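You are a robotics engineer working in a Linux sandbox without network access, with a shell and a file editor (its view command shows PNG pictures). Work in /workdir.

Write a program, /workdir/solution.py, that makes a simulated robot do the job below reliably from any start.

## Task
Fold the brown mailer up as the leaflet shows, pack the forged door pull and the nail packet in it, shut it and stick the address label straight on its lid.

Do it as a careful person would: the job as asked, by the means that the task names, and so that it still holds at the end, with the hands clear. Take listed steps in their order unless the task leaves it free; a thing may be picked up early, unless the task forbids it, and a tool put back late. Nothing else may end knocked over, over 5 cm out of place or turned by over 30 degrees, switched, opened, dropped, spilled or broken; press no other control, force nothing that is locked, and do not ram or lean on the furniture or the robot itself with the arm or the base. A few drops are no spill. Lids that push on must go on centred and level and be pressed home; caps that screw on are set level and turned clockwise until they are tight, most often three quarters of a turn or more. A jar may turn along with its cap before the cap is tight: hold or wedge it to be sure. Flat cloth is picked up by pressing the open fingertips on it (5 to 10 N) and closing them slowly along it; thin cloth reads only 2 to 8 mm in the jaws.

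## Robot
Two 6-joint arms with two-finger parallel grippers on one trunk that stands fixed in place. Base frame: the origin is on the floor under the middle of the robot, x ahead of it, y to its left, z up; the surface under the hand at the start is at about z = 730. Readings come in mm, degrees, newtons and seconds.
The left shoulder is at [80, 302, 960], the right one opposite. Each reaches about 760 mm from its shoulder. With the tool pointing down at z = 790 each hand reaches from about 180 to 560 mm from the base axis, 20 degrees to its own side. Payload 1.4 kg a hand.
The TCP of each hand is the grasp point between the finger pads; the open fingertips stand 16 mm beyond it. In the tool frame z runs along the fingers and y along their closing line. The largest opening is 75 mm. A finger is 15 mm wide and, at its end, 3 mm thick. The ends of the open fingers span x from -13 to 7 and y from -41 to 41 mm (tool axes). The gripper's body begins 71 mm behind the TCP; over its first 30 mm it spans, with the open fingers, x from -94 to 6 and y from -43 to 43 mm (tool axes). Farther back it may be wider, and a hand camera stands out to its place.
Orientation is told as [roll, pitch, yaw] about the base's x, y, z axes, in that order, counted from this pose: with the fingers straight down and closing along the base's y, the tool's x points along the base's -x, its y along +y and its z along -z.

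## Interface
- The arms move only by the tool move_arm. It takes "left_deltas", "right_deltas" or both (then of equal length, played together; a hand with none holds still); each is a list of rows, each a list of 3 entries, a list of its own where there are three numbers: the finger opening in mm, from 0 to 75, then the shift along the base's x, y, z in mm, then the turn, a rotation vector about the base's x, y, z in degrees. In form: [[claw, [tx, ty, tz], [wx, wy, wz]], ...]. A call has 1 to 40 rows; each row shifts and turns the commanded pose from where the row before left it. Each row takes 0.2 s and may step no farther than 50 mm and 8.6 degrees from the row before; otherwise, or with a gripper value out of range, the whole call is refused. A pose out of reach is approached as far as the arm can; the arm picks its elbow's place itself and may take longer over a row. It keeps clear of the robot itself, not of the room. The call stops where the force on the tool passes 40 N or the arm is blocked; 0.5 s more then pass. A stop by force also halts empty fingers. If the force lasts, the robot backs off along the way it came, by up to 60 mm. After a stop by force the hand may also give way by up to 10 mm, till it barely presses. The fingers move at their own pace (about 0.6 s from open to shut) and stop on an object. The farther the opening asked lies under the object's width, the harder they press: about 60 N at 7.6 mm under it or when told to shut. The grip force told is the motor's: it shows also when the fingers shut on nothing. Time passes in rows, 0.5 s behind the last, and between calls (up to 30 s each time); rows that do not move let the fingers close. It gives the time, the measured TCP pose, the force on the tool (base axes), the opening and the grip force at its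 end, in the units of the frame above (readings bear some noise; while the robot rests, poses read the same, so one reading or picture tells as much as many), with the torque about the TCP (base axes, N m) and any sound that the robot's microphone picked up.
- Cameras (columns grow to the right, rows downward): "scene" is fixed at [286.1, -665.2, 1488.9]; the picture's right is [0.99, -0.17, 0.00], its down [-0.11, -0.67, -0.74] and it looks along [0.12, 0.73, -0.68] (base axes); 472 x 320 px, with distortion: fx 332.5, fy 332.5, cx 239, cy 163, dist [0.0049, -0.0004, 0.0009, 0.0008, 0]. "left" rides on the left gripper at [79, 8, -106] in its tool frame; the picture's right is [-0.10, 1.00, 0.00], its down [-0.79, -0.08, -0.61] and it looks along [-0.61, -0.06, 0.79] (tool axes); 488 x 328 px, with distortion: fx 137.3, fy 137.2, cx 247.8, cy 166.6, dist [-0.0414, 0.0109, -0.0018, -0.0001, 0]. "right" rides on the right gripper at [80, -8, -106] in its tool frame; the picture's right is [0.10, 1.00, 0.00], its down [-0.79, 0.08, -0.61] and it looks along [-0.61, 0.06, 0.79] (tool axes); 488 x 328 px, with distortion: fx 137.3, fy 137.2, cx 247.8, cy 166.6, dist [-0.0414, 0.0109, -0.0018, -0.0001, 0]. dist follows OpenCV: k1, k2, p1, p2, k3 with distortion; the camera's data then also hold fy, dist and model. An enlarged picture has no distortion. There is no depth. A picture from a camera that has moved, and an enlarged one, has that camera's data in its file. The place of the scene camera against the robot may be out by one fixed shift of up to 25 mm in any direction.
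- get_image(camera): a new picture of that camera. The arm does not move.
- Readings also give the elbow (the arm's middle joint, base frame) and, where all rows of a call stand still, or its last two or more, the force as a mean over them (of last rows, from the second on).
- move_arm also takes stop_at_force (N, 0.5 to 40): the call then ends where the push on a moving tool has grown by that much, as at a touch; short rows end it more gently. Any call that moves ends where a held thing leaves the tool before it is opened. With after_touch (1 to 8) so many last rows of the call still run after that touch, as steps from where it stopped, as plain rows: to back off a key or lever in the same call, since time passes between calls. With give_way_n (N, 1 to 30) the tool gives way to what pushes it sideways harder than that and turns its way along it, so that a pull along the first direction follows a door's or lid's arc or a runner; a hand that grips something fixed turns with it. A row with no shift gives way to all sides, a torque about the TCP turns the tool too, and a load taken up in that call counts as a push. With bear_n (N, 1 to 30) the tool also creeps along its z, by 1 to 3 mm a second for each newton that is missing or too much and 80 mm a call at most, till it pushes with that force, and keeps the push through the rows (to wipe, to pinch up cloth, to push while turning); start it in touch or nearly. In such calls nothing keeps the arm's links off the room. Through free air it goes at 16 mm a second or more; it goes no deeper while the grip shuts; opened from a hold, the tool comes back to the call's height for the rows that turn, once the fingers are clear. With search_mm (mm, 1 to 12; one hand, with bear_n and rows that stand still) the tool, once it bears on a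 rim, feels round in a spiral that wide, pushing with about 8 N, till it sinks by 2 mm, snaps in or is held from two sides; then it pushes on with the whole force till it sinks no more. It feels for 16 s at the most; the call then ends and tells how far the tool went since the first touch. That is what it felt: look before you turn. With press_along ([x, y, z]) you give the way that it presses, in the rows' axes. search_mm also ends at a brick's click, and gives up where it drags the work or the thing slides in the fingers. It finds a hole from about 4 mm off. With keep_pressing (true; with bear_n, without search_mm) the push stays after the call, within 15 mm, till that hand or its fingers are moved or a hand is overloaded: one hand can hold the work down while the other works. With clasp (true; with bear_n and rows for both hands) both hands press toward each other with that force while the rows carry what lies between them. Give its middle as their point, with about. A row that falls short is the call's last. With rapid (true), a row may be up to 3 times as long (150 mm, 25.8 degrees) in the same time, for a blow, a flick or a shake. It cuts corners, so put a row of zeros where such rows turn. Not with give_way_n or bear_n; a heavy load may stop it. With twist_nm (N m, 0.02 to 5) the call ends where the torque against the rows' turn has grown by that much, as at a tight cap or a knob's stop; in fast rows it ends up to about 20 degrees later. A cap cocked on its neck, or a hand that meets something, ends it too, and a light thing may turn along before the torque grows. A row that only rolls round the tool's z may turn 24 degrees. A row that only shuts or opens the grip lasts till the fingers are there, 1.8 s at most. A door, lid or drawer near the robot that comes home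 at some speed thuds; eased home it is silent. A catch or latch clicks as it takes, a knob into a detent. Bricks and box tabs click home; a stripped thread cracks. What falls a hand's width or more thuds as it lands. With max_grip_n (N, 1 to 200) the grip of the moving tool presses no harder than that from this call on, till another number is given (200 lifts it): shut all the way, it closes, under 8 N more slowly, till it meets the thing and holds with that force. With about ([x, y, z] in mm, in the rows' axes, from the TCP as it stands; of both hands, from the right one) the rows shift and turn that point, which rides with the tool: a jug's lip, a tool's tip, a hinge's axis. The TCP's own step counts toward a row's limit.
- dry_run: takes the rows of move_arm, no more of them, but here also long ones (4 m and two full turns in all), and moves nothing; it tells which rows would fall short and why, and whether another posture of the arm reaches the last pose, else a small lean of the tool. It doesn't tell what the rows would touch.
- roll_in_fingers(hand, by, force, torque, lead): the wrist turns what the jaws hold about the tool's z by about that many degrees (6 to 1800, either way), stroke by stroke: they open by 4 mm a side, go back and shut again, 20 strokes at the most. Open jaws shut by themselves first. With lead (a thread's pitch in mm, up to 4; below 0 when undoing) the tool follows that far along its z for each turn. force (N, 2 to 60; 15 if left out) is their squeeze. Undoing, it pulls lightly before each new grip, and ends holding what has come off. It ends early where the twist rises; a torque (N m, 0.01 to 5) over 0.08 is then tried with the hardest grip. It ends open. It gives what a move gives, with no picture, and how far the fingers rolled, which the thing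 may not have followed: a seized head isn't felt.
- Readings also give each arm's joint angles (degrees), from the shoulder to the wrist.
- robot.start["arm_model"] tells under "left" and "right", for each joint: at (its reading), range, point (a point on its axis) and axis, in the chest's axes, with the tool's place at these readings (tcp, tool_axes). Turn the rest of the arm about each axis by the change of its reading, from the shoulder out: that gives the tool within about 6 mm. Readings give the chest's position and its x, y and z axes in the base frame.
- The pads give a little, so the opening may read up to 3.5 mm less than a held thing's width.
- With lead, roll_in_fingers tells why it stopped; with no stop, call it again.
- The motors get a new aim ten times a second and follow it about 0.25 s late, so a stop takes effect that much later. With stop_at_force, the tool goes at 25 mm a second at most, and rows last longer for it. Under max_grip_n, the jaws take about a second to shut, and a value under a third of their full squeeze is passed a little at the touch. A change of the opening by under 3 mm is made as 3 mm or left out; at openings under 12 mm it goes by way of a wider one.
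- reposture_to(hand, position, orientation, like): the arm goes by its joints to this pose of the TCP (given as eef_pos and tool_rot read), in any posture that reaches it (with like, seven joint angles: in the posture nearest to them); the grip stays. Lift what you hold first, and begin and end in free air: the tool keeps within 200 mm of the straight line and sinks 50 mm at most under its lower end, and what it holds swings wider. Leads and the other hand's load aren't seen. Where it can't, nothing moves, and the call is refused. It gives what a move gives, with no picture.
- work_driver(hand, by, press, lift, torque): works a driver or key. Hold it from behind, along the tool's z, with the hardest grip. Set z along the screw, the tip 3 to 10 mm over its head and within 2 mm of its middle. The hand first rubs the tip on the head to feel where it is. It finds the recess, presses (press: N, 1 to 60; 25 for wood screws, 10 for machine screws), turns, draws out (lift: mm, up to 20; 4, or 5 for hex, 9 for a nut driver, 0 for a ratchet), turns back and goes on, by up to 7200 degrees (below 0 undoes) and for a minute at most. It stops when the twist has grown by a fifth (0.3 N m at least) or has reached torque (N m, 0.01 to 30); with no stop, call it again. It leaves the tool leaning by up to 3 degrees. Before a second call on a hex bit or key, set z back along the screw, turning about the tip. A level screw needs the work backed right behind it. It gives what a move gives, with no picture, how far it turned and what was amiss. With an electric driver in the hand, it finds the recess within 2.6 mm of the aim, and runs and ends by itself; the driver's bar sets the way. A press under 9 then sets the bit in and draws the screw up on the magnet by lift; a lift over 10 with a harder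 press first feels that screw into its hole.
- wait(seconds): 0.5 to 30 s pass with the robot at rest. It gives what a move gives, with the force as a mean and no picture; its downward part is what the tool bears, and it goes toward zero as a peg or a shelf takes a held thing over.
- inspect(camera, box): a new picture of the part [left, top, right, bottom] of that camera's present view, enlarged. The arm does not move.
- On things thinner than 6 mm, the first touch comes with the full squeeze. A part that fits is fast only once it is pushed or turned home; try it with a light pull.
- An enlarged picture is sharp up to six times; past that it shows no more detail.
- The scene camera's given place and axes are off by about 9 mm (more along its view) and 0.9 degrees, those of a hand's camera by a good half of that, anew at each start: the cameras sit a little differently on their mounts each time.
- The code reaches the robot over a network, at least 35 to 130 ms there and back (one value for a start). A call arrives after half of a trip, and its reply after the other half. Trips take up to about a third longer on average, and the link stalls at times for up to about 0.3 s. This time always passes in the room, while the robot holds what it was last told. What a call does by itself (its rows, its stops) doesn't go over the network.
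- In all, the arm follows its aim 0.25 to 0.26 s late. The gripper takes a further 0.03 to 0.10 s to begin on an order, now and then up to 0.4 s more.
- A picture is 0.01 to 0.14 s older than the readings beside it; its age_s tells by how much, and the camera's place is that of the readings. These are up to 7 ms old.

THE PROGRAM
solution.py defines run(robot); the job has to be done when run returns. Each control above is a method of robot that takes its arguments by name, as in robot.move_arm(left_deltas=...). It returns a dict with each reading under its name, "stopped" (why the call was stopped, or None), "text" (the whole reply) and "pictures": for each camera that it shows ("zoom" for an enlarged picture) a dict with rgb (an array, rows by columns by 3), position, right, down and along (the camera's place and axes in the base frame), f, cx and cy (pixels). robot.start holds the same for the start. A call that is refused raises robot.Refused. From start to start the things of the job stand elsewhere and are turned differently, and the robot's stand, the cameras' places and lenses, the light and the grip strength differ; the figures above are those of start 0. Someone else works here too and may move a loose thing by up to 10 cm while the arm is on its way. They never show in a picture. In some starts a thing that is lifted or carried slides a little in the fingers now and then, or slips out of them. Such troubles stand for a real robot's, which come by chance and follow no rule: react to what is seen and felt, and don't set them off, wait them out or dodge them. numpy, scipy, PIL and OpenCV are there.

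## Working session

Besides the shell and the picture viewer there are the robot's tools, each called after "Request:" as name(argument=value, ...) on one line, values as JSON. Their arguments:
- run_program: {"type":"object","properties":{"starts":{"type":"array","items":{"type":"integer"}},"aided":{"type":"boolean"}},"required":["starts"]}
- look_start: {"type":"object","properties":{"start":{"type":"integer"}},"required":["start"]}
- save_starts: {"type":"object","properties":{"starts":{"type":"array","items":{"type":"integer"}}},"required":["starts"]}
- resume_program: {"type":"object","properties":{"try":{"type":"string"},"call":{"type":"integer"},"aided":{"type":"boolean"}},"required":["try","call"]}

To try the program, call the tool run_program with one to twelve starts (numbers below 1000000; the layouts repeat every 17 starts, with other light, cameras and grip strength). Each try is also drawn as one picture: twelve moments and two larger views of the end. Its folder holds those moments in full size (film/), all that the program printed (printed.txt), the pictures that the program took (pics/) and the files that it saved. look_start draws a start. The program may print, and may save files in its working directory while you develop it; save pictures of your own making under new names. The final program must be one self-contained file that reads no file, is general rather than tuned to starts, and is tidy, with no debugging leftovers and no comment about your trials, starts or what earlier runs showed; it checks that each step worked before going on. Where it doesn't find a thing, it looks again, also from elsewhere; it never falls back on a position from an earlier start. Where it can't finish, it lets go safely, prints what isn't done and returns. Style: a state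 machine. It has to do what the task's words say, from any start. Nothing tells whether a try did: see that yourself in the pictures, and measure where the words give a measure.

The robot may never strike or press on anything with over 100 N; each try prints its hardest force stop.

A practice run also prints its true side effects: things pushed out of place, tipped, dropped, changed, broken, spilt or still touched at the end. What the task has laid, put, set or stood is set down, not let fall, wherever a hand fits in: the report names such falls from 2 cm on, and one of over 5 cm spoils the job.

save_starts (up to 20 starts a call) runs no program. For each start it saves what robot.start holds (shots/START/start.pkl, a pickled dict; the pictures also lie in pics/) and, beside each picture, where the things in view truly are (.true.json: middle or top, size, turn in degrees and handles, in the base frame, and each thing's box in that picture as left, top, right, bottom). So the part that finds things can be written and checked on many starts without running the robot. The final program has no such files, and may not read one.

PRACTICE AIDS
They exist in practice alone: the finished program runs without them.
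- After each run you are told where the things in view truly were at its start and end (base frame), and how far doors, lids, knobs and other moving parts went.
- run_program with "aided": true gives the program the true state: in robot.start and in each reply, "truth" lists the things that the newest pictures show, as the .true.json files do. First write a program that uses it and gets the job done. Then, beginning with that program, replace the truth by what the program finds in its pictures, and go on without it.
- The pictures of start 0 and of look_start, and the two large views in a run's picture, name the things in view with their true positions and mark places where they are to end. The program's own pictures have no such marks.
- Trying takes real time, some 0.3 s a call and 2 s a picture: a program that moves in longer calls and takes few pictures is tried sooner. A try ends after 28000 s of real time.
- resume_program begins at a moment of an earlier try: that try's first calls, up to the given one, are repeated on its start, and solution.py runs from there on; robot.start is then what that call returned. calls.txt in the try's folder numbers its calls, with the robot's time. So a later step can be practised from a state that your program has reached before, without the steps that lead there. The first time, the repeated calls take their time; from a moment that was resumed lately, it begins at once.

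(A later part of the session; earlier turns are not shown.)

```bash
cd /workdir; cat dev/x_job.py dev/h.py b pv
```

```text
CAL={'left':([-.38,-1.21,.26,1.38,-.67,-.44],[0,.05,.21,.22,0,0],[9.5,.1,-.29,-4.7]),'right':([.16,-1.27,.43,-.29,.56,-2.98],[0,.04,.12,.36,.02,0],[2.6,1.8,.06,-4.2])}
def arc(hinge, sense, r, a, lift=0.0):
    """Point (across, z) at radius r on a panel raised by a degrees, `lift` off its outer face."""
    return hinge + sense * (r * cos(a) + lift * sin(a)), 1.3 + r * sin(a) - lift * cos(a)
def fits(rig, paths):
    """least room to the limits, least gap between the arms, least x"""
    n = max(map(len, paths.values())); B = {}; room = []
    for h, path in paths.items():
        path = list(path) + [path[-1]] * (n - len(path))
        q, r, B[h] = rig.arms[h].solve(np.array([g.p - g.R @ g.tip for g in path]), np.array([g.R for g in path])); room.append(r.min())
    gap = (norm(B['left'][:, :, None] - B['right'][:, None]) - RADII[:, None] - RADII).min() if len(B) == 2 else 99
    return min(room), gap, min((b[..., 0] - RADII).min() for b in B.values())
class Job:
    FIRST = 'lay'
    def __init__(s, robot):
        s.rig = Rig(robot)
        s.cal()
        s.F, s.K, s.m = 'left', 'right', 1
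    def cal(s):
        for h, (off, sag, b) in CAL.items():
            a = s.rig.arms[h]; a.offset, a.sag, a.shift, a.yaw = vec(*off), vec(*sag), vec(b[0], b[1], b[3]) + np.cross(np.radians(b[2]) * UP, [-15, -78, 0]), b[2]
    def step(s, state): s.cal(); return getattr(s, state)()
    def box(s, mirror=1, tag='look', hand=None, cam='scene'):
        say(s, tag, hand, Place((0, 0), 0, mirror), cam); m = s.rig.robot.truth['brown mailer']; return Place(m['centre'], m['yaw'], mirror)
    def angle(s, name): return s.rig.robot.truth[name]['now']
    def drag(s, to, points):
        rig = s.rig; B = s.box(); dyaw = wrap(to.yaw - B.yaw)
        def at(h, t, z, push=np.zeros(3)):
            p = Place(B.xy + t * (to.xy - B.xy), B.yaw + t * dyaw).world([*points[h], z]); home = Place(p, azimuth(rig.arms[h].shoulder - p))
            return home.goal((0, 0, z), lean=(4, 0))._replace(push=push)
        print(fits(rig, {h: [at(h, t, 0) for t in (0, .5, 1)] for h in HANDS}))
        rig.move({h: [at(h, 0, 70), at(h, 0, 12)] for h in HANDS})
        n = int(max(norm(at(h, 1, 0).p - at(h, 0, 0).p) for h in HANDS) / 35) + 2
        rig.move({h: [at(h, 0, 2, -18 * UP)] for h in HANDS}, speed=4)
        say(s, 'pressed', HANDS)
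        rig.move({h: [at(h, k / n, 2, -18 * UP + 10 * unit(at(h, k / n, 0).p - at(h, (k - 1) / n, 0).p)) for k in range(1, n + 2)] for h in HANDS}, speed=10)
        say(s, 'end', HANDS)
        rig.move({h: [at(h, 1 + 1 / n, 8), at(h, 1 + 1 / n, 70)] for h in HANDS})
    def lay(s):
        s.drag(Place((385, 50), -180), {'left': (-110, -80), 'right': (110, 80)})
        return 'front_lift'
    def front_lift(s):
        rig, F, K = s.rig, s.F, s.K; P = s.box(s.m)
        hold = lambda z, push=(0, 0, 0): P.goal((0, 5, z), lean=(0, -25), push=push)
        lift = lambda y, z, push=(0, 0, 0): P.goal((0, y, z), lean=(0, 10), claw=36, finger=(0, 1), push=push)
        rig.move({F: [hold(70), hold(9)], K: [lift(264, 70), lift(262, 9)]})
        rig.go(F, hold(3), hold(2, (0, 0, -20)), speed=5)
        d = rig.press({K: lift(260, 3)}, 6)[K] - 3; s.z0 = z0 = rig.tip(K)[2] - TABLE + .7; print('z0', z0, d, rig.force(K))
        rig.go(K, lift(253, -d, (0, -12, 0)), speed=4); say(s, 'push', HANDS, P)
        def chain(u):
            a = np.cumsum([u, .73 * u, .2 * u]); L = vec(51, 104.5, 43.8)
            return lift(54 + L @ cos(a), 1.3 + L @ sin(a), (0, -11 * cos(a[2]), -11 * sin(a[2])))
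        for U in ((3, 6, 9), (12, 16, 20), (24, 28), (32, 35)):
            rig.go(K, *[chain(u) for u in U], speed=8); say(s, f'u{U[-1]}', HANDS, P)
        rig.go(K, lift(190, 200), lift(240, 200), speed=20); say(s, 'rel', HANDS, P)
        return 'front_under'
    def front_under(s):
        rig, F, K = s.rig, s.F, s.K; P = s.box(s.m)
        tilt = lambda z, push=(0, 0, 0): P.goal((0, 170, z), lean=(0, 10), push=push)
        under = lambda y, z, lean=50: P.goal((24, y, z), lean=(0, -lean))
        rig.move({F: [P.goal((0, 0, 40), lean=(0, -25)), under(-130, 90), under(-130, 30)], K: [tilt(130), tilt(100), tilt(90)]})
        rig.go(K, tilt(3), tilt(3, (0, 0, -8)), speed=12); say(s, 'tilt', HANDS, P)
        rig.go(F, under(-115, 7), under(-78, 7), speed=10); say(s, 'under', HANDS, P)
        hold = lambda z, push=(0, 0, 0): P.goal((24, 15, z), lean=(0, 40), push=push)
        rig.go(K, tilt(50), hold(60), speed=20); say(s, 'free', HANDS, P)
        rig.go(K, hold(3), hold(2, (0, 0, -25)), speed=8); say(s, 'hold', HANDS, P)
        return 'front_fold'
    def front_fold(s):
        rig, F, K = s.rig, s.F, s.K; X = 24; P = s.box(s.m, 'rel')
        if s.angle('front wall') < 10: raise Trouble('not up')
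        lift = lambda y, z, lean=45: P.goal((X, y, z), lean=(0, -lean))
        rig.follow({F: [lift(*arc(-54, -1, 36, a, 4)) for a in (45, 60, 75)]}, again=0); say(s, '75', HANDS, P)
        rig.follow({F: [lift(*arc(-54, -1, 38, a, 4)) for a in (90, 105, 120, 132, 144)]}); say(s, '140', HANDS, P)
        rig.wait(8)
        rig.go(F, lift(*arc(-54, -1, 38, 110, 4)), lift(-75, 50), lift(-80, 85), speed=12)
        rig.go(K, P.goal((X, 20, 20), lean=(0, 40)), P.goal((X, 120, 170), lean=(0, 40)))
        return 'back_wall'
    def take_front(s, hand, P, x, lean, cam):
        g = lambda z, claw: P.goal((x + (z - 12) * np.tan(np.radians(lean)), -55.5 - z * 0.1, z), lean=(lean, -6), cam=cam, claw=claw)
        s.rig.go(hand, g(80, 44), g(60, 44)); s.rig.go(hand, g(12, 44), speed=12); print('grip', s.rig.grip(hand, 0))
    def back_wall(s):
        rig, F, K = s.rig, s.F, s.K; P = s.box(s.m, 'free')
        hold = lambda z, push=(0, 0, 0): P.goal((0, 0, z), lean=(0, -22), push=push)
        jaw = lambda y, z, lean: P.goal((0, y, z), lean=(0, lean), claw=50, finger=(0, 1))
        rig.move({F: [hold(90), hold(9)], K: [jaw(268, 150, 35), jaw(266, 30, 35)]})
        rig.go(F, hold(3), hold(2, (0, 0, -28)), speed=5)
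        rig.go(K, jaw(262, 7, 38), jaw(238, 6, 45), speed=10); say(s, 'under', HANDS, P)
        rig.goal[K] = rig.goal[K]._replace(tip=vec(1, 0, 16)); print(rig.grip(K, 0)); say(s, 'grip', HANDS, P)
        t = P.local(rig.tip(K)); ell = np.hypot(t[1] - 208, t[2] - 16); print('ell', ell)
        def chain(a, pull):
            e = max(45, a + 5)
            return P.goal((0, 54 + 153 * cos(a) + ell * cos(e), 1.3 + 153 * sin(a) + ell * sin(e)), lean=(0, 90 - e), push=(0, pull * cos(a), pull * sin(a)))
        for A in ((12, 20, 30), (40, 50, 60), (70, 80, 90)):
            rig.go(K, *[chain(a, 12) for a in A], speed=12); say(s, f'a{A[-1]}', HANDS, P)
        rig.wait(3)
        rig.go(K, chain(70, 0)); rig.grip(K, 50)
        rig.go(K, P.goal((0, 125, 215), lean=(0, 20), claw=50), P.goal((0, 230, 200), lean=(0, 35))); say(s, 'rel', HANDS, P)
        return 'back_fold'
    def back_fold(s):
        rig, F, K = s.rig, s.F, s.K; P = s.box(s.m, 'free')
        hold = lambda z, push=(0, 0, 0): P.goal((0, 0, z), lean=(0, -22), push=push)
        low = lambda y, z, lean: P.goal((0, y, z), lean=(0, lean))
        rig.go(K, low(215, 80, 50), low(160, 25, 55), low(100, 14, 55), speed=20); say(s, '100', HANDS, P)
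        pusher = lambda r, a, lean=55: P.goal((0, *arc(54, 1, r, a, 4)), lean=(0, lean))
        rig.follow({K: [pusher(36, a) for a in (40, 55, 70, 85)]}, again=0); say(s, '85', HANDS, P)
        rig.follow({K: [pusher(38, a, 50) for a in (100, 112, 124, 134, 144)]}); say(s, '140', HANDS, P)
        rig.wait(8); say(s, 'held', HANDS, P)
        rig.go(K, pusher(38, 110, 50), low(80, 35, 50), low(130, 35, 50), low(230, 60, 45), low(260, 200, 30), speed=15)
        rig.go(F, hold(20), hold(90), P.goal((0, -60, 140), lean=(0, -20))); say(s, 'done', F, P)
        return 'turn_box'
    def wall_grip(s, P, x, lean, cam, z=14, claw=0, up=0):
        return P.goal((x + (z - 14) * np.tan(np.radians(lean)), -55.5 - z * 0.12, z + up), lean=(lean, -7), cam=cam, claw=claw)
    def carry(s, hand, to, x, lean, cam):
        rig = s.rig; B = s.box(); dyaw = wrap(to.yaw - B.yaw)
        rig.go(hand, s.wall_grip(B, x, lean, cam, 90, 44), s.wall_grip(B, x, lean, cam, 62, 44)); rig.go(hand, s.wall_grip(B, x, lean, cam, 14, 44), speed=12); print('grip', rig.grip(hand, 0))
        rig.go(hand, *[s.wall_grip(Place(B.xy + t * (to.xy - B.xy), B.yaw + t * dyaw), x, lean, cam, up=3 * (t < 1)) for t in (0, .25, .5, .75, .99, 1)], speed=15, spin=5)
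        rig.grip(hand, 40); rig.go(hand, s.wall_grip(to, x, lean, cam, 90, 40)); say(s, 'carried')
    def park(s, hand):
        return Place((300, 300 * SIDE[hand]), 180).goal((0, 0, 220), claw=s.rig.claw[hand])
    def turn_box(s):
        s.carry('left', Place((385, 40), -125), 0, 10, 0)
        s.rig.go('left', s.park('left')); s.rig.go('right', s.park('right'))
        s.carry('right', Place((385, 40), -90), 0, 10, 0)
        s.W, s.H, s.m = 'left', 'right', -1
        return 'ears'
    def hold(s, P, z, push=0):
        return P.goal((-15, -5, z), lean=(-30, -20), cam=-90, push=(0, 0, -push))
    def ears(s):
        rig, W, H = s.rig, s.W, s.H; P = s.box(s.m)
        rig.go(H, s.hold(P, 100), s.hold(P, 9)); rig.go(H, s.hold(P, 3), s.hold(P, 2, 20), speed=5)
        for e in (-1, 1):
            def push(a, z=15, off=5):
                return P.goal((85 + 39 * cos(a) + off * sin(a), e * (57 - 39 * sin(a) + off * cos(a)), z), lean=(40, np.interp(a, (40, 110), (-22 if e < 0 else 0, -8))), cam=0)
            out = lambda z: P.goal((150, e * 80, z), lean=(40, -22 if e < 0 else 0), cam=0)
            rig.go(W, out(110), out(20), push(-20)); say(s, 'at', HANDS, P)
            rig.follow({W: [push(a) for a in (5, 25, 45)]}, again=0, every=3); say(s, '45', HANDS, P)
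            rig.follow({W: [push(a) for a in (65, 85)]}, again=0); say(s, '85', HANDS, P)
            rig.follow({W: [push(a) for a in (100, 120, 135, 150)]}); say(s, '150', HANDS, P)
            rig.wait(9)
            rig.go(W, push(120), push(90), push(70), P.goal((135, e * 25, 25), lean=(40, -8), cam=0), speed=12); say(s, 'rel', HANDS, P)
            rig.go(W, P.goal((150, e * 25, 110), lean=(40, -8), cam=0))
        return 'side'
    def side(s):
        rig, W, H = s.rig, s.W, s.H; P = s.box(s.m)
        fin = lambda x, z, lean, claw=0, toward=-12: P.goal((x, -5, z), lean=(lean, toward), cam=-90, claw=claw, finger=(-1, 0))
        rig.move({H: [s.hold(P, 30), s.hold(P, 100), s.wall_grip(P, -10, -20, 180, 90, 44), s.wall_grip(P, -10, -20, 180, 62, 44)], W: [fin(220, 120, 45), fin(220, 50, 45)]})
        rig.go(H, s.wall_grip(P, -10, -20, 180, 14, 44), speed=12); print('grip', rig.grip(H, 0))
        rig.go(H, s.wall_grip(P, -10, -28, 180, up=30), speed=10); say(s, 'tilt', HANDS, P)
        rig.go(W, fin(205, 12, 50), fin(172, 10, 55), speed=10); say(s, 'under', HANDS, P)
        rig.go(H, s.wall_grip(P, -10, -24, 180, up=14), speed=10); rig.grip(H, 40)
        rig.go(H, s.wall_grip(P, -10, -20, 180, 90, 40), s.hold(P, 100), s.hold(P, 30)); say(s, 'free', HANDS, P)
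        rig.go(H, s.hold(P, 3), s.hold(P, 2, 20), speed=6); say(s, 'hold', HANDS, P)
        return 'side_fold'
    def side_fold(s):
        rig, W, H = s.rig, s.W, s.H; P = s.box(s.m)
        fin = lambda x, z, lean, claw=0, toward=-12: P.goal((x, -5, z), lean=(lean, toward), cam=-90, claw=claw, finger=(-1, 0))
        rig.follow({W: [fin(*arc(88.2, 1, 84, a, 4), 50) for a in (20, 35, 50, 65, 78, 90)]}, again=0); say(s, '90', HANDS, P)
        over = lambda b, r=30: (86 - r * sin(b) + 4 * cos(b), 54 + r * cos(b) + 2 * sin(b))
        rig.go(W, fin(*over(0), 45, 50), speed=4)
        rig.follow({W: [fin(*over(b), lean, 50) for b, lean in ((20, 42), (40, 38), (60, 34), (80, 30))]}, again=0); say(s, 'b80', HANDS, P)
        rig.follow({W: [fin(*over(b), lean, 50) for b, lean in ((95, 26), (110, 22))]}, again=0); say(s, 'b110', HANDS, P)
        rig.go(H, s.hold(P, 30), s.hold(P, 100), s.park(H)); say(s, 'alone', W, P)
        rig.go(W, fin(60, 32, 10, 44), fin(66, 20, 0, 38), speed=5); say(s, 'plunge', W, P)
        rig.go(W, P.goal((85, -5, 18), lean=(0, -12), cam=-90, claw=24), speed=4); say(s, 'near', W, P)
        rig.go(W, P.goal((85, -5, 16), lean=(0, -12), cam=-90, claw=0), speed=4, max_grip_n=30); rig.wait(2); say(s, 'shut', W, P)
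        rig.grip(W, 30); rig.go(W, P.goal((85, -20, 90), lean=(0, -12), cam=-90, claw=30), s.park(W), max_grip_n=200); say(s, 'done', W, P)
        if s.m == 1: return 'pack'
        s.W, s.H, s.m = 'right', 'left', 1
        return 'ears'


# ================= dev harness (not part of the final program) =================
import pickle, traceback, os
np.set_printoptions(precision=1, suppress=True, linewidth=200)
def plain(o):
    if isinstance(o, tuple) and hasattr(o, '_fields'): return ('@t', type(o).__name__, [plain(v) for v in o])
    if isinstance(o, dict): return {k: plain(v) for k, v in o.items() if k not in ('pictures', 'truth')}
    if isinstance(o, (list, tuple)): return type(o)(plain(v) for v in o)
    if isinstance(o, Spy): return ('@r',)
    if type(o).__name__ in globals() and hasattr(o, '__dict__') and not isinstance(o, type):
        if type(o).__name__ == 'Rig' and plain.rig: return ('@rig',)
        if type(o).__name__ == 'Rig': plain.rig = True
        return ('@o', type(o).__name__, plain(o.__dict__))
    return o
def fancy(o, robot):
    if isinstance(o, tuple) and o and isinstance(o[0], str) and o[0].startswith('@'):
        if o[0] == '@r': return robot
        if o[0] == '@rig': return fancy.rig
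        if o[0] == '@t': return globals()[o[1]](*[fancy(v, robot) for v in o[2]])
        x = object.__new__(globals()[o[1]])
        if o[1] == 'Rig': fancy.rig = x
        x.__dict__.update(fancy(o[2], robot)); return x
    if isinstance(o, dict): return {k: fancy(v, robot) for k, v in o.items()}
    if isinstance(o, (list, tuple)): return type(o)(fancy(v, robot) for v in o)
    return o
class Spy:
    def __init__(s, robot):
        s.r = robot; s.start = robot.start; s.Refused = robot.Refused; s.n = 0; s.truth = {}; s.log = []; s.last = robot.start; s.tag = ''; s.note(robot.start)
    def note(s, r):
        for t in r.get('truth', []): s.truth[t['name'].replace('brown mailer ', '')] = t
    def __getattr__(s, name):
        f = getattr(s.r, name)
        def call(**k):
            s.n += 1; r = f(**k)
            if r.get('pictures'):
                s.note(r); s.log.append(dict(n=s.n, tag=s.tag, cam=k.get('camera'), pic=list(r['pictures'].values())[0], truth=r.get('truth'), all=dict(s.truth), state={a: b for a, b in s.last.items() if a not in ('pictures', 'truth', 'text', 'arm_model')}))
            elif 't' in r: s.last = r
            for a in r:
                if 'sound' in a or 'heard' in a or 'microphone' in a: print('   ~', s.n, a, r[a])
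            return r
        return call
def say(job, tag, hand=None, place=None, cam='scene', half=200):
    spy = job.rig.robot; spy.tag = tag; o = ''
    if cam == 'scene':
        p = spy.scene; X = vec(*spy.truth['brown mailer']['centre']) + [0, 0, 50] - p['position']; z = X @ p['along']
        w = p['f'] * half / z; H, W = p['rgb'].shape[:2]; h = w * H / W
        u = np.clip(p['cx'] + p['f'] * (X @ p['right']) / z, w, W - w); v = np.clip(p['cy'] + p['f'] * (X @ p['down']) / z, h, H - h)
        spy.inspect(camera='scene', box=[int(u - w), int(v - h), int(u + w), int(v + h)])
    elif cam: spy.get_image(camera=cam)
    m = spy.truth['brown mailer']; P = Place(m['centre'], m['yaw'], place.mirror if place else 1)
    for h in ([hand] if isinstance(hand, str) else hand or []): o += f" {h[0]}{P.local(job.rig.tip(h))}{np.round(P.local(job.rig.tip(h, True))).astype(int)} F{np.round(job.rig.force(h) @ P.axes).astype(int)} g{job.rig.width(h)}"
    print(f"#{spy.n} {spy.last['t']:.0f}s {tag}{o} |", ' '.join(f"{''.join(w[0] for w in n.split())}{t['now']:.0f}" for n, t in spy.truth.items() if 'now' in t and abs(t['now']) > 2.5), [int(c) for c in m['centre']], int(m['yaw']), m['tilt'] or '')
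def run(robot):
    spy = Spy(robot)
    try:
        if RESUME:
            ck = pickle.load(open(f'/workdir/runs/{RESUME[0]}/ck_{RESUME[1]}.pkl', 'rb')); job = fancy(ck['job'], spy); state = ck['state']
            spy.n, spy.scene, spy.truth = ck['n'], ck['scene'], ck['truth']; spy.last = job.rig.state
            for f in os.listdir(f'/workdir/runs/{RESUME[0]}'):
                if f.startswith('ck_') and pickle.load(open(f'/workdir/runs/{RESUME[0]}/{f}', 'rb'))['n'] <= spy.n: open(f, 'wb').write(open(f'/workdir/runs/{RESUME[0]}/{f}', 'rb').read())
        else:
            spy.scene = robot.start['pictures']['scene']; job = Job(spy); state = job.FIRST
        while state and state != STOP:
            plain.rig = False; pickle.dump(dict(job=plain(job), state=state, n=spy.n, scene=spy.scene, truth=spy.truth), open(f'ck_{spy.n}.pkl', 'wb'))
            print(f'== {state} @{spy.n}'); spy.tag = state; state = job.step(state)
        plain.rig = False; pickle.dump(dict(job=plain(job), state=state, n=spy.n, scene=spy.scene, truth=spy.truth), open(f'ck_{spy.n}.pkl', 'wb')); print(f'== {state} @{spy.n}')
    except Exception as e:
        print(''.join(traceback.format_exception(e)[-4:]) if not isinstance(e, Trouble) else f'TROUBLE #{spy.n} {e} line {[f.lineno for f in traceback.extract_tb(e.__traceback__)]}')
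        if isinstance(e, Trouble): say(job, 'end', list(job.rig.goal), Place((0, 0), 0, getattr(job, 'm', 1)))
    finally:
        pickle.dump(spy.log, open('log.pkl', 'wb'))
#!/bin/bash
# ./b [RUN CALL] ; env STOP=state
cd /workdir; cat ${SRC:-src/a_math.py src/b_arm.py src/c_rig.py dev/x_job.py} dev/h.py > solution.py
if [ -n "$1" ]; then echo "RESUME=('$1',$2)" >> solution.py; else echo "RESUME=None" >> solution.py; fi
echo "STOP='$STOP'" >> solution.py; python3 -m pyflakes solution.py 2>/dev/null | head; python3 -c "import ast;ast.parse(open('solution.py').read())"
#!/usr/bin/env python3
# ./pv RUN cols scale call call ... : montage of logged pictures -> v/m.png (no calls: list)
import sys,pickle
from PIL import Image, ImageDraw
L=pickle.load(open(f'/workdir/runs/{sys.argv[1]}/log.pkl','rb'))
if len(sys.argv)<3: print([(l['n'],l['tag'],l['cam']) for l in L]); sys.exit()
cols,sc=int(sys.argv[2]),float(sys.argv[3]); ns=[int(a) for a in sys.argv[4:]]; S=[l for l in L if l['n'] in ns or not ns]
w,h=int(488*sc),int(328*sc); W=Image.new('RGB',(w*min(cols,len(S)),h*((len(S)+cols-1)//cols)))
for k,l in enumerate(S):
    i=Image.fromarray(l['pic']['rgb']); f=min(w/i.width,h/i.height); i=i.resize((int(i.width*f),int(i.height*f)),Image.LANCZOS); ImageDraw.Draw(i).text((3,3),f"{l['n']} {l['tag']}",fill=(255,255,0)); W.paste(i,((k%cols)*w,(k//cols)*h))
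W.save('/workdir/v/m.png')
```

```bash
cd /workdir; STOP=ears ./b 041_start9 134; ./pv 041_start9
```

```text
[(104, 'look', 'scene'), (108, 'at', 'scene'), (110, '45', 'scene'), (112, '85', 'scene'), (116, '150', 'scene'), (119, 'rel', 'scene'), (122, 'at', 'scene'), (124, '45', 'scene'), (126, '85', 'scene'), (130, '150', 'scene'), (133, 'rel', 'scene')]
```

Request:
resume_program(try="041_start9", call=134, aided=true)

```text
start 9: the program ran to its end; ended at 248 s after 31 calls; force stops 1, the hardest at 44 N; side effects: pc box left side is still touched; pc box left inner is still touched; picture: runs/042_start9/film.png
truly, at the start (base frame, mm): brown mailer middle [415.0, 78.0, 731.0], turned -111.0 degrees; forged door pull middle [519.0, 365.0, 744.0], turned 118.0 degrees; brown mailer inside top [419.0, 77.0, 733.0], turned -111.0 degrees; nail packet middle [407.0, 354.0, 739.0], turned 157.0 degrees; address label middle [586.0, -218.0, 805.0], turned -87.0 degrees; brown mailer left front ear middle [381.0, 207.0, 731.0], turned to -0.0 degrees (shut 90.0, open 0.0); brown mailer right front ear middle [303.0, 5.0, 731.0], turned to -0.0 degrees (shut 90.0, open 0.0); brown mailer left inner wall middle [477.0, 238.0, 731.0], turned to 0.0 degrees (shut 90.0, open 0.0); brown mailer right inner wall middle [353.0, -82.0, 731.0], turned to 0.0 degrees (shut 90.0, open 0.0); brown mailer left wall top middle [466.0, 211.0, 731.0], turned to 0.0 degrees (shut 90.0, open 0.0); brown mailer right wall top middle [363.0, -55.0, 731.0], turned to 0.0 degrees (shut 90.0, open 0.0); brown mailer left outer wall middle [456.0, 184.0, 731.0], turned to -0.0 degrees (shut 90.0, open 0.0); brown mailer right outer wall middle [374.0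, -28.0, 731.0], turned to -0.0 degrees (shut 90.0, open 0.0); brown mailer front wall middle [341.0, 107.0, 731.0], turned to 0.0 degrees (shut 90.0, open 0.0); brown mailer right back ear middle [449.0, -51.0, 731.0], turned to 0.0 degrees (shut 90.0, open 0.0); brown mailer left back ear middle [527.0, 151.0, 731.0], turned to 0.0 degrees (shut 90.0, open 0.0)
truly, at the end (base frame, mm): brown mailer middle [389.0, 38.0, 731.0], turned -88.0 degrees; forged door pull middle [519.0, 365.0, 744.0], turned 118.0 degrees; brown mailer inside top [393.0, 38.0, 733.0], turned -88.0 degrees; nail packet middle [407.0, 354.0, 739.0], turned 157.0 degrees; address label middle [586.0, -218.0, 805.0], turned -87.0 degrees; brown mailer left wall top middle [387.0, 113.0, 784.0], turned to 42.5 degrees (shut 90.0, open 0.0); brown mailer left inner wall middle [387.0, 87.0, 777.0], turned to 55.8 degrees (shut 90.0, open 0.0); brown mailer left outer wall middle [386.0, 121.0, 757.0], turned to 101.7 degrees (shut 90.0, open 0.0); brown mailer left front ear middle [340.0, 107.0, 761.0], turned to 130.0 degrees (shut 90.0, open 0.0); brown mailer left back ear middle [432.0, 112.0, 762.0], turned to 121.5 degrees (shut 90.0, open 0.0); brown mailer front wall middle [325.0, 36.0, 755.0], turned to 67.7 degrees (shut 90.0, open 0.0); brown mailer back wall middle [453.0, 40.0, 755.0], turned to 66.3 degrees (shut 90.0, open 0.0); brown mailer left lid wing middle [493.0, 137.0, 821.0], turned to -1.4 degrees (shut 90.0, open 0.0); brown mailer lid middle [495.0, 41.0, 820.0], turned to -13.0 degrees (shut 90.0, open 0.0); brown mailer right front ear middle [329.0, -72.0, 754.0], turned to -1.0 degrees (shut 90.0, open 0.0); brown mailer right outer wall middle [392.0, -76.0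, 732.0], turned to 0.7 degrees (shut 90.0, open 0.0)
truly, parts that move: brown mailer left front ear turns from 90 (shut) to 0 (open) degrees: -0 at the start, -1 to 155.8 on the way, 130 at the end; brown mailer right front ear turns from 90 (shut) to 0 (open) degrees: -0 at the start, -1 to -0 on the way, -1 at the end; brown mailer left inner wall turns from 90 (shut) to 0 (open) degrees: 0 at the start, 0 to 65.9 on the way, 55.8 at the end; brown mailer right inner wall turns from 90 (shut) to 0 (open) degrees: 0 at the start, 0 to 0 on the way, -0 at the end; brown mailer left wall top turns from 90 (shut) to 0 (open) degrees: 0 at the start, 0 to 54.3 on the way, 42.5 at the end; brown mailer right wall top turns from 90 (shut) to 0 (open) degrees: 0 at the start, 0 to 2 on the way, 1.3 at the end; brown mailer left outer wall turns from 90 (shut) to 0 (open) degrees: -0 at the start, -0 to 102.1 on the way, 101.7 at the end; brown mailer right outer wall turns from 90 (shut) to 0 (open) degrees: -0 at the start, -0 to 2.4 on the way, 0.7 at the end
== side @134
#135 206s look | lfe91 fw75 lbe86 bw64 tf9 l-14 [387, 46, 731] -90 
grip 2.0
#140 216s tilt l[225.9   3.1  49.5][226   3  50] F[ 0 -1  3] g0.0 r[-10.  -55.5  40. ][ -7 -53  42] F[ 4  3 -2] g2.0 | lfe91 fw76 lbe86 bw64 tf9 l-14 [382, 40, 751] -89 9
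#142 219s under l[177.6   3.8   9.3][177   4  10] F[ 0 -1  3] g0.0 r[ -9.9 -55.3  41.3][ -8 -54  43] F[ 4  3 -3] g2.0 | lfe91 fw76 lbe86 bw64 tf9 l-14 [382, 42, 752] -89 10
#146 225s free l[180.4   2.2   8.8][180   1   9] F[ 0 -2  1] g0.0 r[-9.5 -9.9 30.2][ -9 -10  31] F[ 1 -1  2] g0.0 | lfe91 low3 fw78 lbe86 bw64 tf9 l-13 [385, 39, 741] -89 5
#148 228s hold l[180.5   2.3   8.7][181   2   9] F[ 2 -1  2] g0.0 r[ -8.4 -11.2  -0.7][-5 -8  5] F[-10  -7  28] g0.0 | lfe91 liw5 lwt6 low11 fw78 lbe86 bw64 tf9 l-13 [385, 39, 731] -89 
== side_fold @148
#149 228s look | lfe91 liw5 lwt6 low11 fw78 lbe86 bw64 tf9 l-13 [385, 39, 731] -89 
#153 235s 90 l[92.4 -6.8 85.5][93 -5 85] F[ 2  4 -2] g0.0 r[ -7.9 -10.9  -0.3][-3 -6  7] F[-8 -4 28] g0.0 | lfe91 liw6 lwt7 low83 fw78 lbe86 bw64 tf9 l-13 [385, 39, 731] -89 
#157 240s b80 l[53.6 -7.1 65.8][ 54 -10  65] F[ 2 -6  5] g49.6 r[ -8.5 -10.9  -0.2][-3 -6  8] F[-7 -5 29] g0.0 | lfe132 liw13 lwt44 low98 fw76 lbe112 bw64 tf9 l-13 [385, 40, 731] -89 
#159 241s b110 l[48.  -8.4 52.8][ 48 -11  53] F[ 3 -5  7] g49.6 r[ -8.4 -11.9  -0.1][-4 -7  7] F[-8 -5 27] g0.0 | lfe138 liw28 lwt54 low100 fw74 lbe119 bw65 tf9 l-13 [386, 40, 731] -89 
#161 246s alone l[48.9 -8.3 52.1][49 -9 53] F[ 2 -4  7] g49.6 | lfe128 liw32 lwt53 low100 fw70 lbe120 bw65 tf9 l-13 [386, 39, 731] -89 
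#163 247s plunge l[ 48.8 -12.8  37.3][45 -7 45] F[ 6 -4 39] g37.7 | lfe134 liw52 lwt45 low102 fw69 lbe121 bw66 tf9 l-13 [389, 38, 731] -88 
TROUBLE #164 stopped in row 1 (left hand): the force on the tool passed its limit at 44 N (the readings are from after the stop); the commanded pose is now the measured one line [532, 319, 461, 263, 260]
#165 248s end l[64.1 -7.7 43. ][63 -4 46] F[ 4  1 14] g36.5 r[-332.7 -102.3  219.1][-333 -102  219] F[-1  0 -1] g0.0 | lfe130 liw57 lwt41 low102 fw68 lbe121 bw66 tf9 l-13 [389, 38, 731] -88
```

```bash
cd /workdir; ./pv 042_start9 3 1.1 140 142 148 153 157 159 161 163 165
```

```text
(no output)
```

View /workdir/v/m.png

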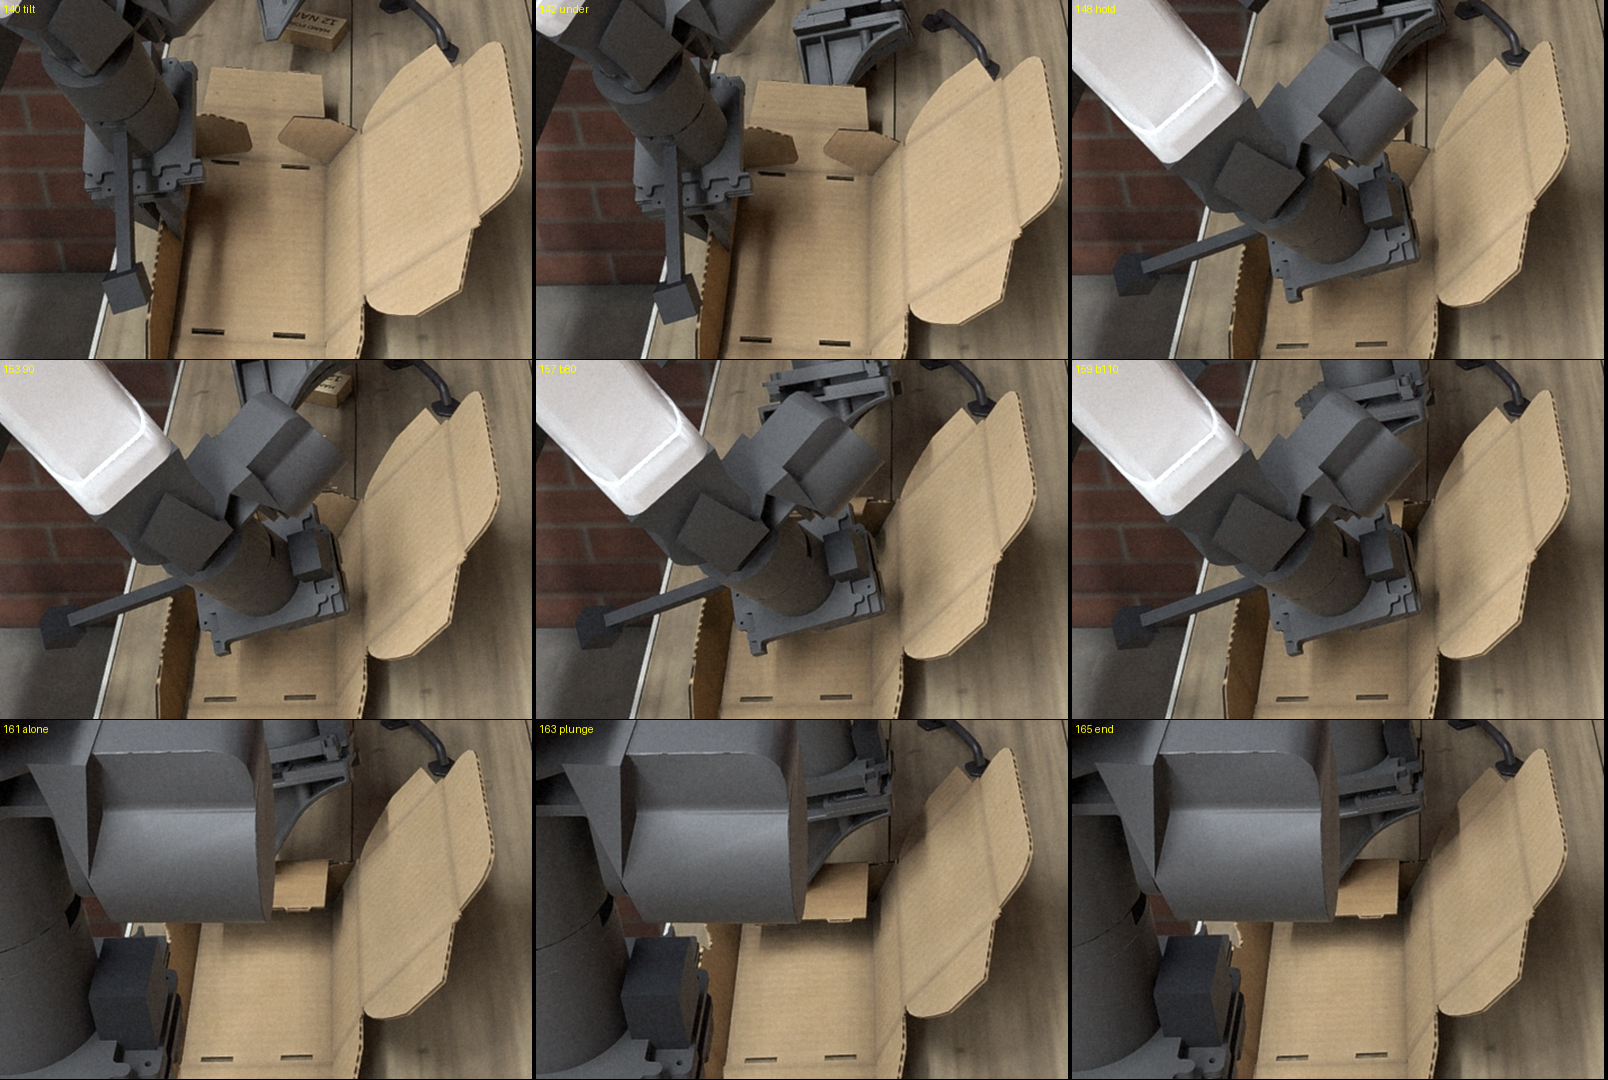

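```bash
cd /workdir; cat runs/041_start9/printed.txt | cut -c1-230; cat runs/039_start9/printed.txt | cut -c1-200 | tail -12; cat runs/040_start9/printed.txt | cut -c1-200 | head -12
```

```text
== ears @103
#104 148s look | fw81 bw73 tf9 l-12 [386, 42, 731] -90 
#108 160s at l[116.5 -79.3  14.3][117 -80  14] F[ 2 -2  3] g0.0 r[-17.7 -10.5  -1.8][-13  -5   6] F[-10  -3  29] g0.0 | fw81 bw73 tf9 l-12 [386, 44, 731] -90 
#110 163s 45 l[114.7 -35.1  13.9][115 -38  13] F[ 2 -4  2] g0.0 r[-17.4 -10.4  -1.7][-12  -4   6] F[-8 -3 29] g0.0 | lfe38 fw83 bw73 tf9 l-12 [386, 44, 731] -90 
#112 164s 85 l[ 93.  -14.1  16.6][ 94 -16  15] F[ 3 -4  2] g0.0 r[-17.3 -10.4  -1.6][-13  -5   6] F[-9 -4 28] g0.0 | lfe86 fw81 bw73 tf9 l-12 [386, 44, 731] -90 
#116 168s 150 l[ 51.8 -34.6  14.8][ 53 -36  14] F[ 0  0 -4] g0.0 r[-17.1 -11.3  -1.4][-12  -6   6] F[-10  -3  29] g0.0 | lfe154 fw75 bw73 tf9 l-12 [387, 44, 731] -90 
#119 180s rel l[132.4 -20.7  24.8][132 -22  24] F[-2  0 -4] g0.0 r[-17.4 -11.   -1.1][-12  -5   7] F[-9 -3 28] g0.0 | lfe91 fw75 bw73 tf9 l-12 [387, 45, 731] -90 
#122 184s at l[117.8  74.7  18.1][118  75  19] F[ 1 -1  4] g0.0 r[-17.1 -10.8  -0.8][-12  -5   7] F[-9 -3 29] g0.0 | lfe91 fw75 bw72 tf9 l-12 [387, 45, 731] -90 
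#124 187s 45 l[111.4  37.   16.7][112  42  18] F[ 1  6 -2] g0.0 r[-17.1 -10.7  -0.6][-12  -5   7] F[-10  -3  29] g0.0 | lfe91 fw75 lbe50 bw86 tf9 l-12 [387, 45, 731] -90 
#126 189s 85 l[90.8 14.2 12.9][91 17 14] F[ 1  5 -3] g0.0 r[-17.  -10.6  -0.6][-12  -4   7] F[-10  -2  28] g0.0 | lfe91 fw75 lbe89 bw76 tf9 l-12 [387, 45, 731] -90 
#130 192s 150 l[49.6 32.1 15.5][50 33 16] F[1 1 2] g0.0 r[-17.9 -10.5  -0.4][-13  -4   7] F[-9 -3 28] g0.0 | lfe91 fw75 lbe147 bw68 tf9 l-14 [387, 46, 731] -90 
#133 204s rel l[132.   24.2  23.5][132  27  24] F[-1  5 -3] g0.0 r[-16.9 -10.1  -0.3][-12  -5   7] F[-9 -3 27] g0.0 | lfe91 fw75 lbe86 bw64 tf9 l-14 [387, 46, 731] -90 
== side @134
#60 82s a30 l[ 6.7 -2.  -2.5][1 3 4] F[-1 -3 26] g0.0 r[ -0.  201.8  85.1][  1 202  83] F[-1 -3 -8] g2.0 | fw80 bw16 tf11 l19 [383, 29, 731] -179 
#62 84s a60 l[ 6.  -2.3 -2.6][-1  3  5] F[-2 -2 27] g0.0 r[ -3.2 138.7 147.2][ -3 139 145] F[-2 -1 -9] g2.0 | fw80 bw46 l20 [382, 27, 731] -180 
#64 87s a90 l[ 6.  -2.1 -2.6][0 3 4] F[-2 -3 26] g0.0 r[ -2.   50.6 173.2][  3  56 169] F[  9   9 -14] g2.0 | fw80 bw82 l12 [382, 27, 732] -180 
#69 95s rel l[ 6.  -2.5 -2.2][0 2 5] F[-2 -4 26] g0.0 r[ -7.1 229.2 199.8][ -7 229 200] F[0 0 1] g0.0 | fw80 bw40 tf9 l12 [382, 26, 731] -180 
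== back_fold @69
#70 95s free | fw80 bw40 tf9 l12 [382, 26, 731] -180 
#72 98s 100 l[ 6.  -2.5 -2.2][0 2 5] F[-1 -3 26] g0.0 r[  2.2 100.7  17.7][  2 100  18] F[1 0 3] g0.0 | fw80 bw41 tf9 l11 [382, 26, 731] -180 
#75 102s 85 l[ 6.  -2.5 -2.2][0 2 4] F[-1 -3 26] g0.0 r[ 2.1 65.1 32.4][ 2 66 31] F[-1  5 -3] g0.0 | fw80 bw71 tf9 l11 [382, 26, 731] -180 
#80 106s 140 l[ 6.1 -2.6 -2.2][-2  4  6] F[-3  0 26] g0.0 r[ 2.3 24.6 29. ][ 6 26 29] F[ 7 13 10] g0.0 | fw80 bw134 tf9 l-29 llw-4 [382, 26, 731] -180 
#82 115s held l[ 6.1 -1.8 -2.2][-1  3  5] F[-2 -3 26] g0.0 r[ 2.2 25.1 28.8][ 4 26 29] F[ 4 12 10] g0.0 | fw80 bw134 tf9 l-30 llw-4 [382, 27, 731] -180 
#85 123s done l[ -4.6 -56.4 138.2][ -5 -56 138] F[-1  1 -2] g0.0 | fw80 bw76 tf9 l-12 [382, 27, 731] -180 
== turn_box @85
== turn_box @85
#86 123s look | fw80 bw76 tf9 l-12 [382, 27, 731] -180 
grip 2.0
#93 133s carried | fw81 bw74 tf9 l-12 [385, 35, 731] -128 
#96 137s look | fw81 bw74 tf9 l-12 [385, 35, 731] -128 
grip 2.0
#103 148s carried | fw81 bw73 tf9 l-12 [386, 42, 731] -90 
== ears @103
#104 148s look | fw81 bw73 tf9 l-12 [386, 42, 731] -90 
#108 160s at l[111.4 -77.6  11.6][112 -80  11] F[ 1 -3  2] g0.0 r[-18.8 -11.8  -4.7][-14  -6   3] F[-11  -4  33] g0.0 | fw81 bw73 tf9 l-12 [386, 44, 731] -90 
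#111 164s 80 l[109.7 -41.9   8. ][114 -47   6] F[ 19 -11  24] g0.0 r[-18.9 -12.4  -4.8][-14  -7   3] F[-10  -4  31] g0.0 | lfe36 fw95 bw73 tf9 l-12 [387, 44, 731] -90 
TROUBLE #112 stopped in row 3 (left hand): the force on the tool passed its limit at 49 N (the readings are from after the stop); the commanded pose is now the measured one line [531, 319, 434, 271, 2
```

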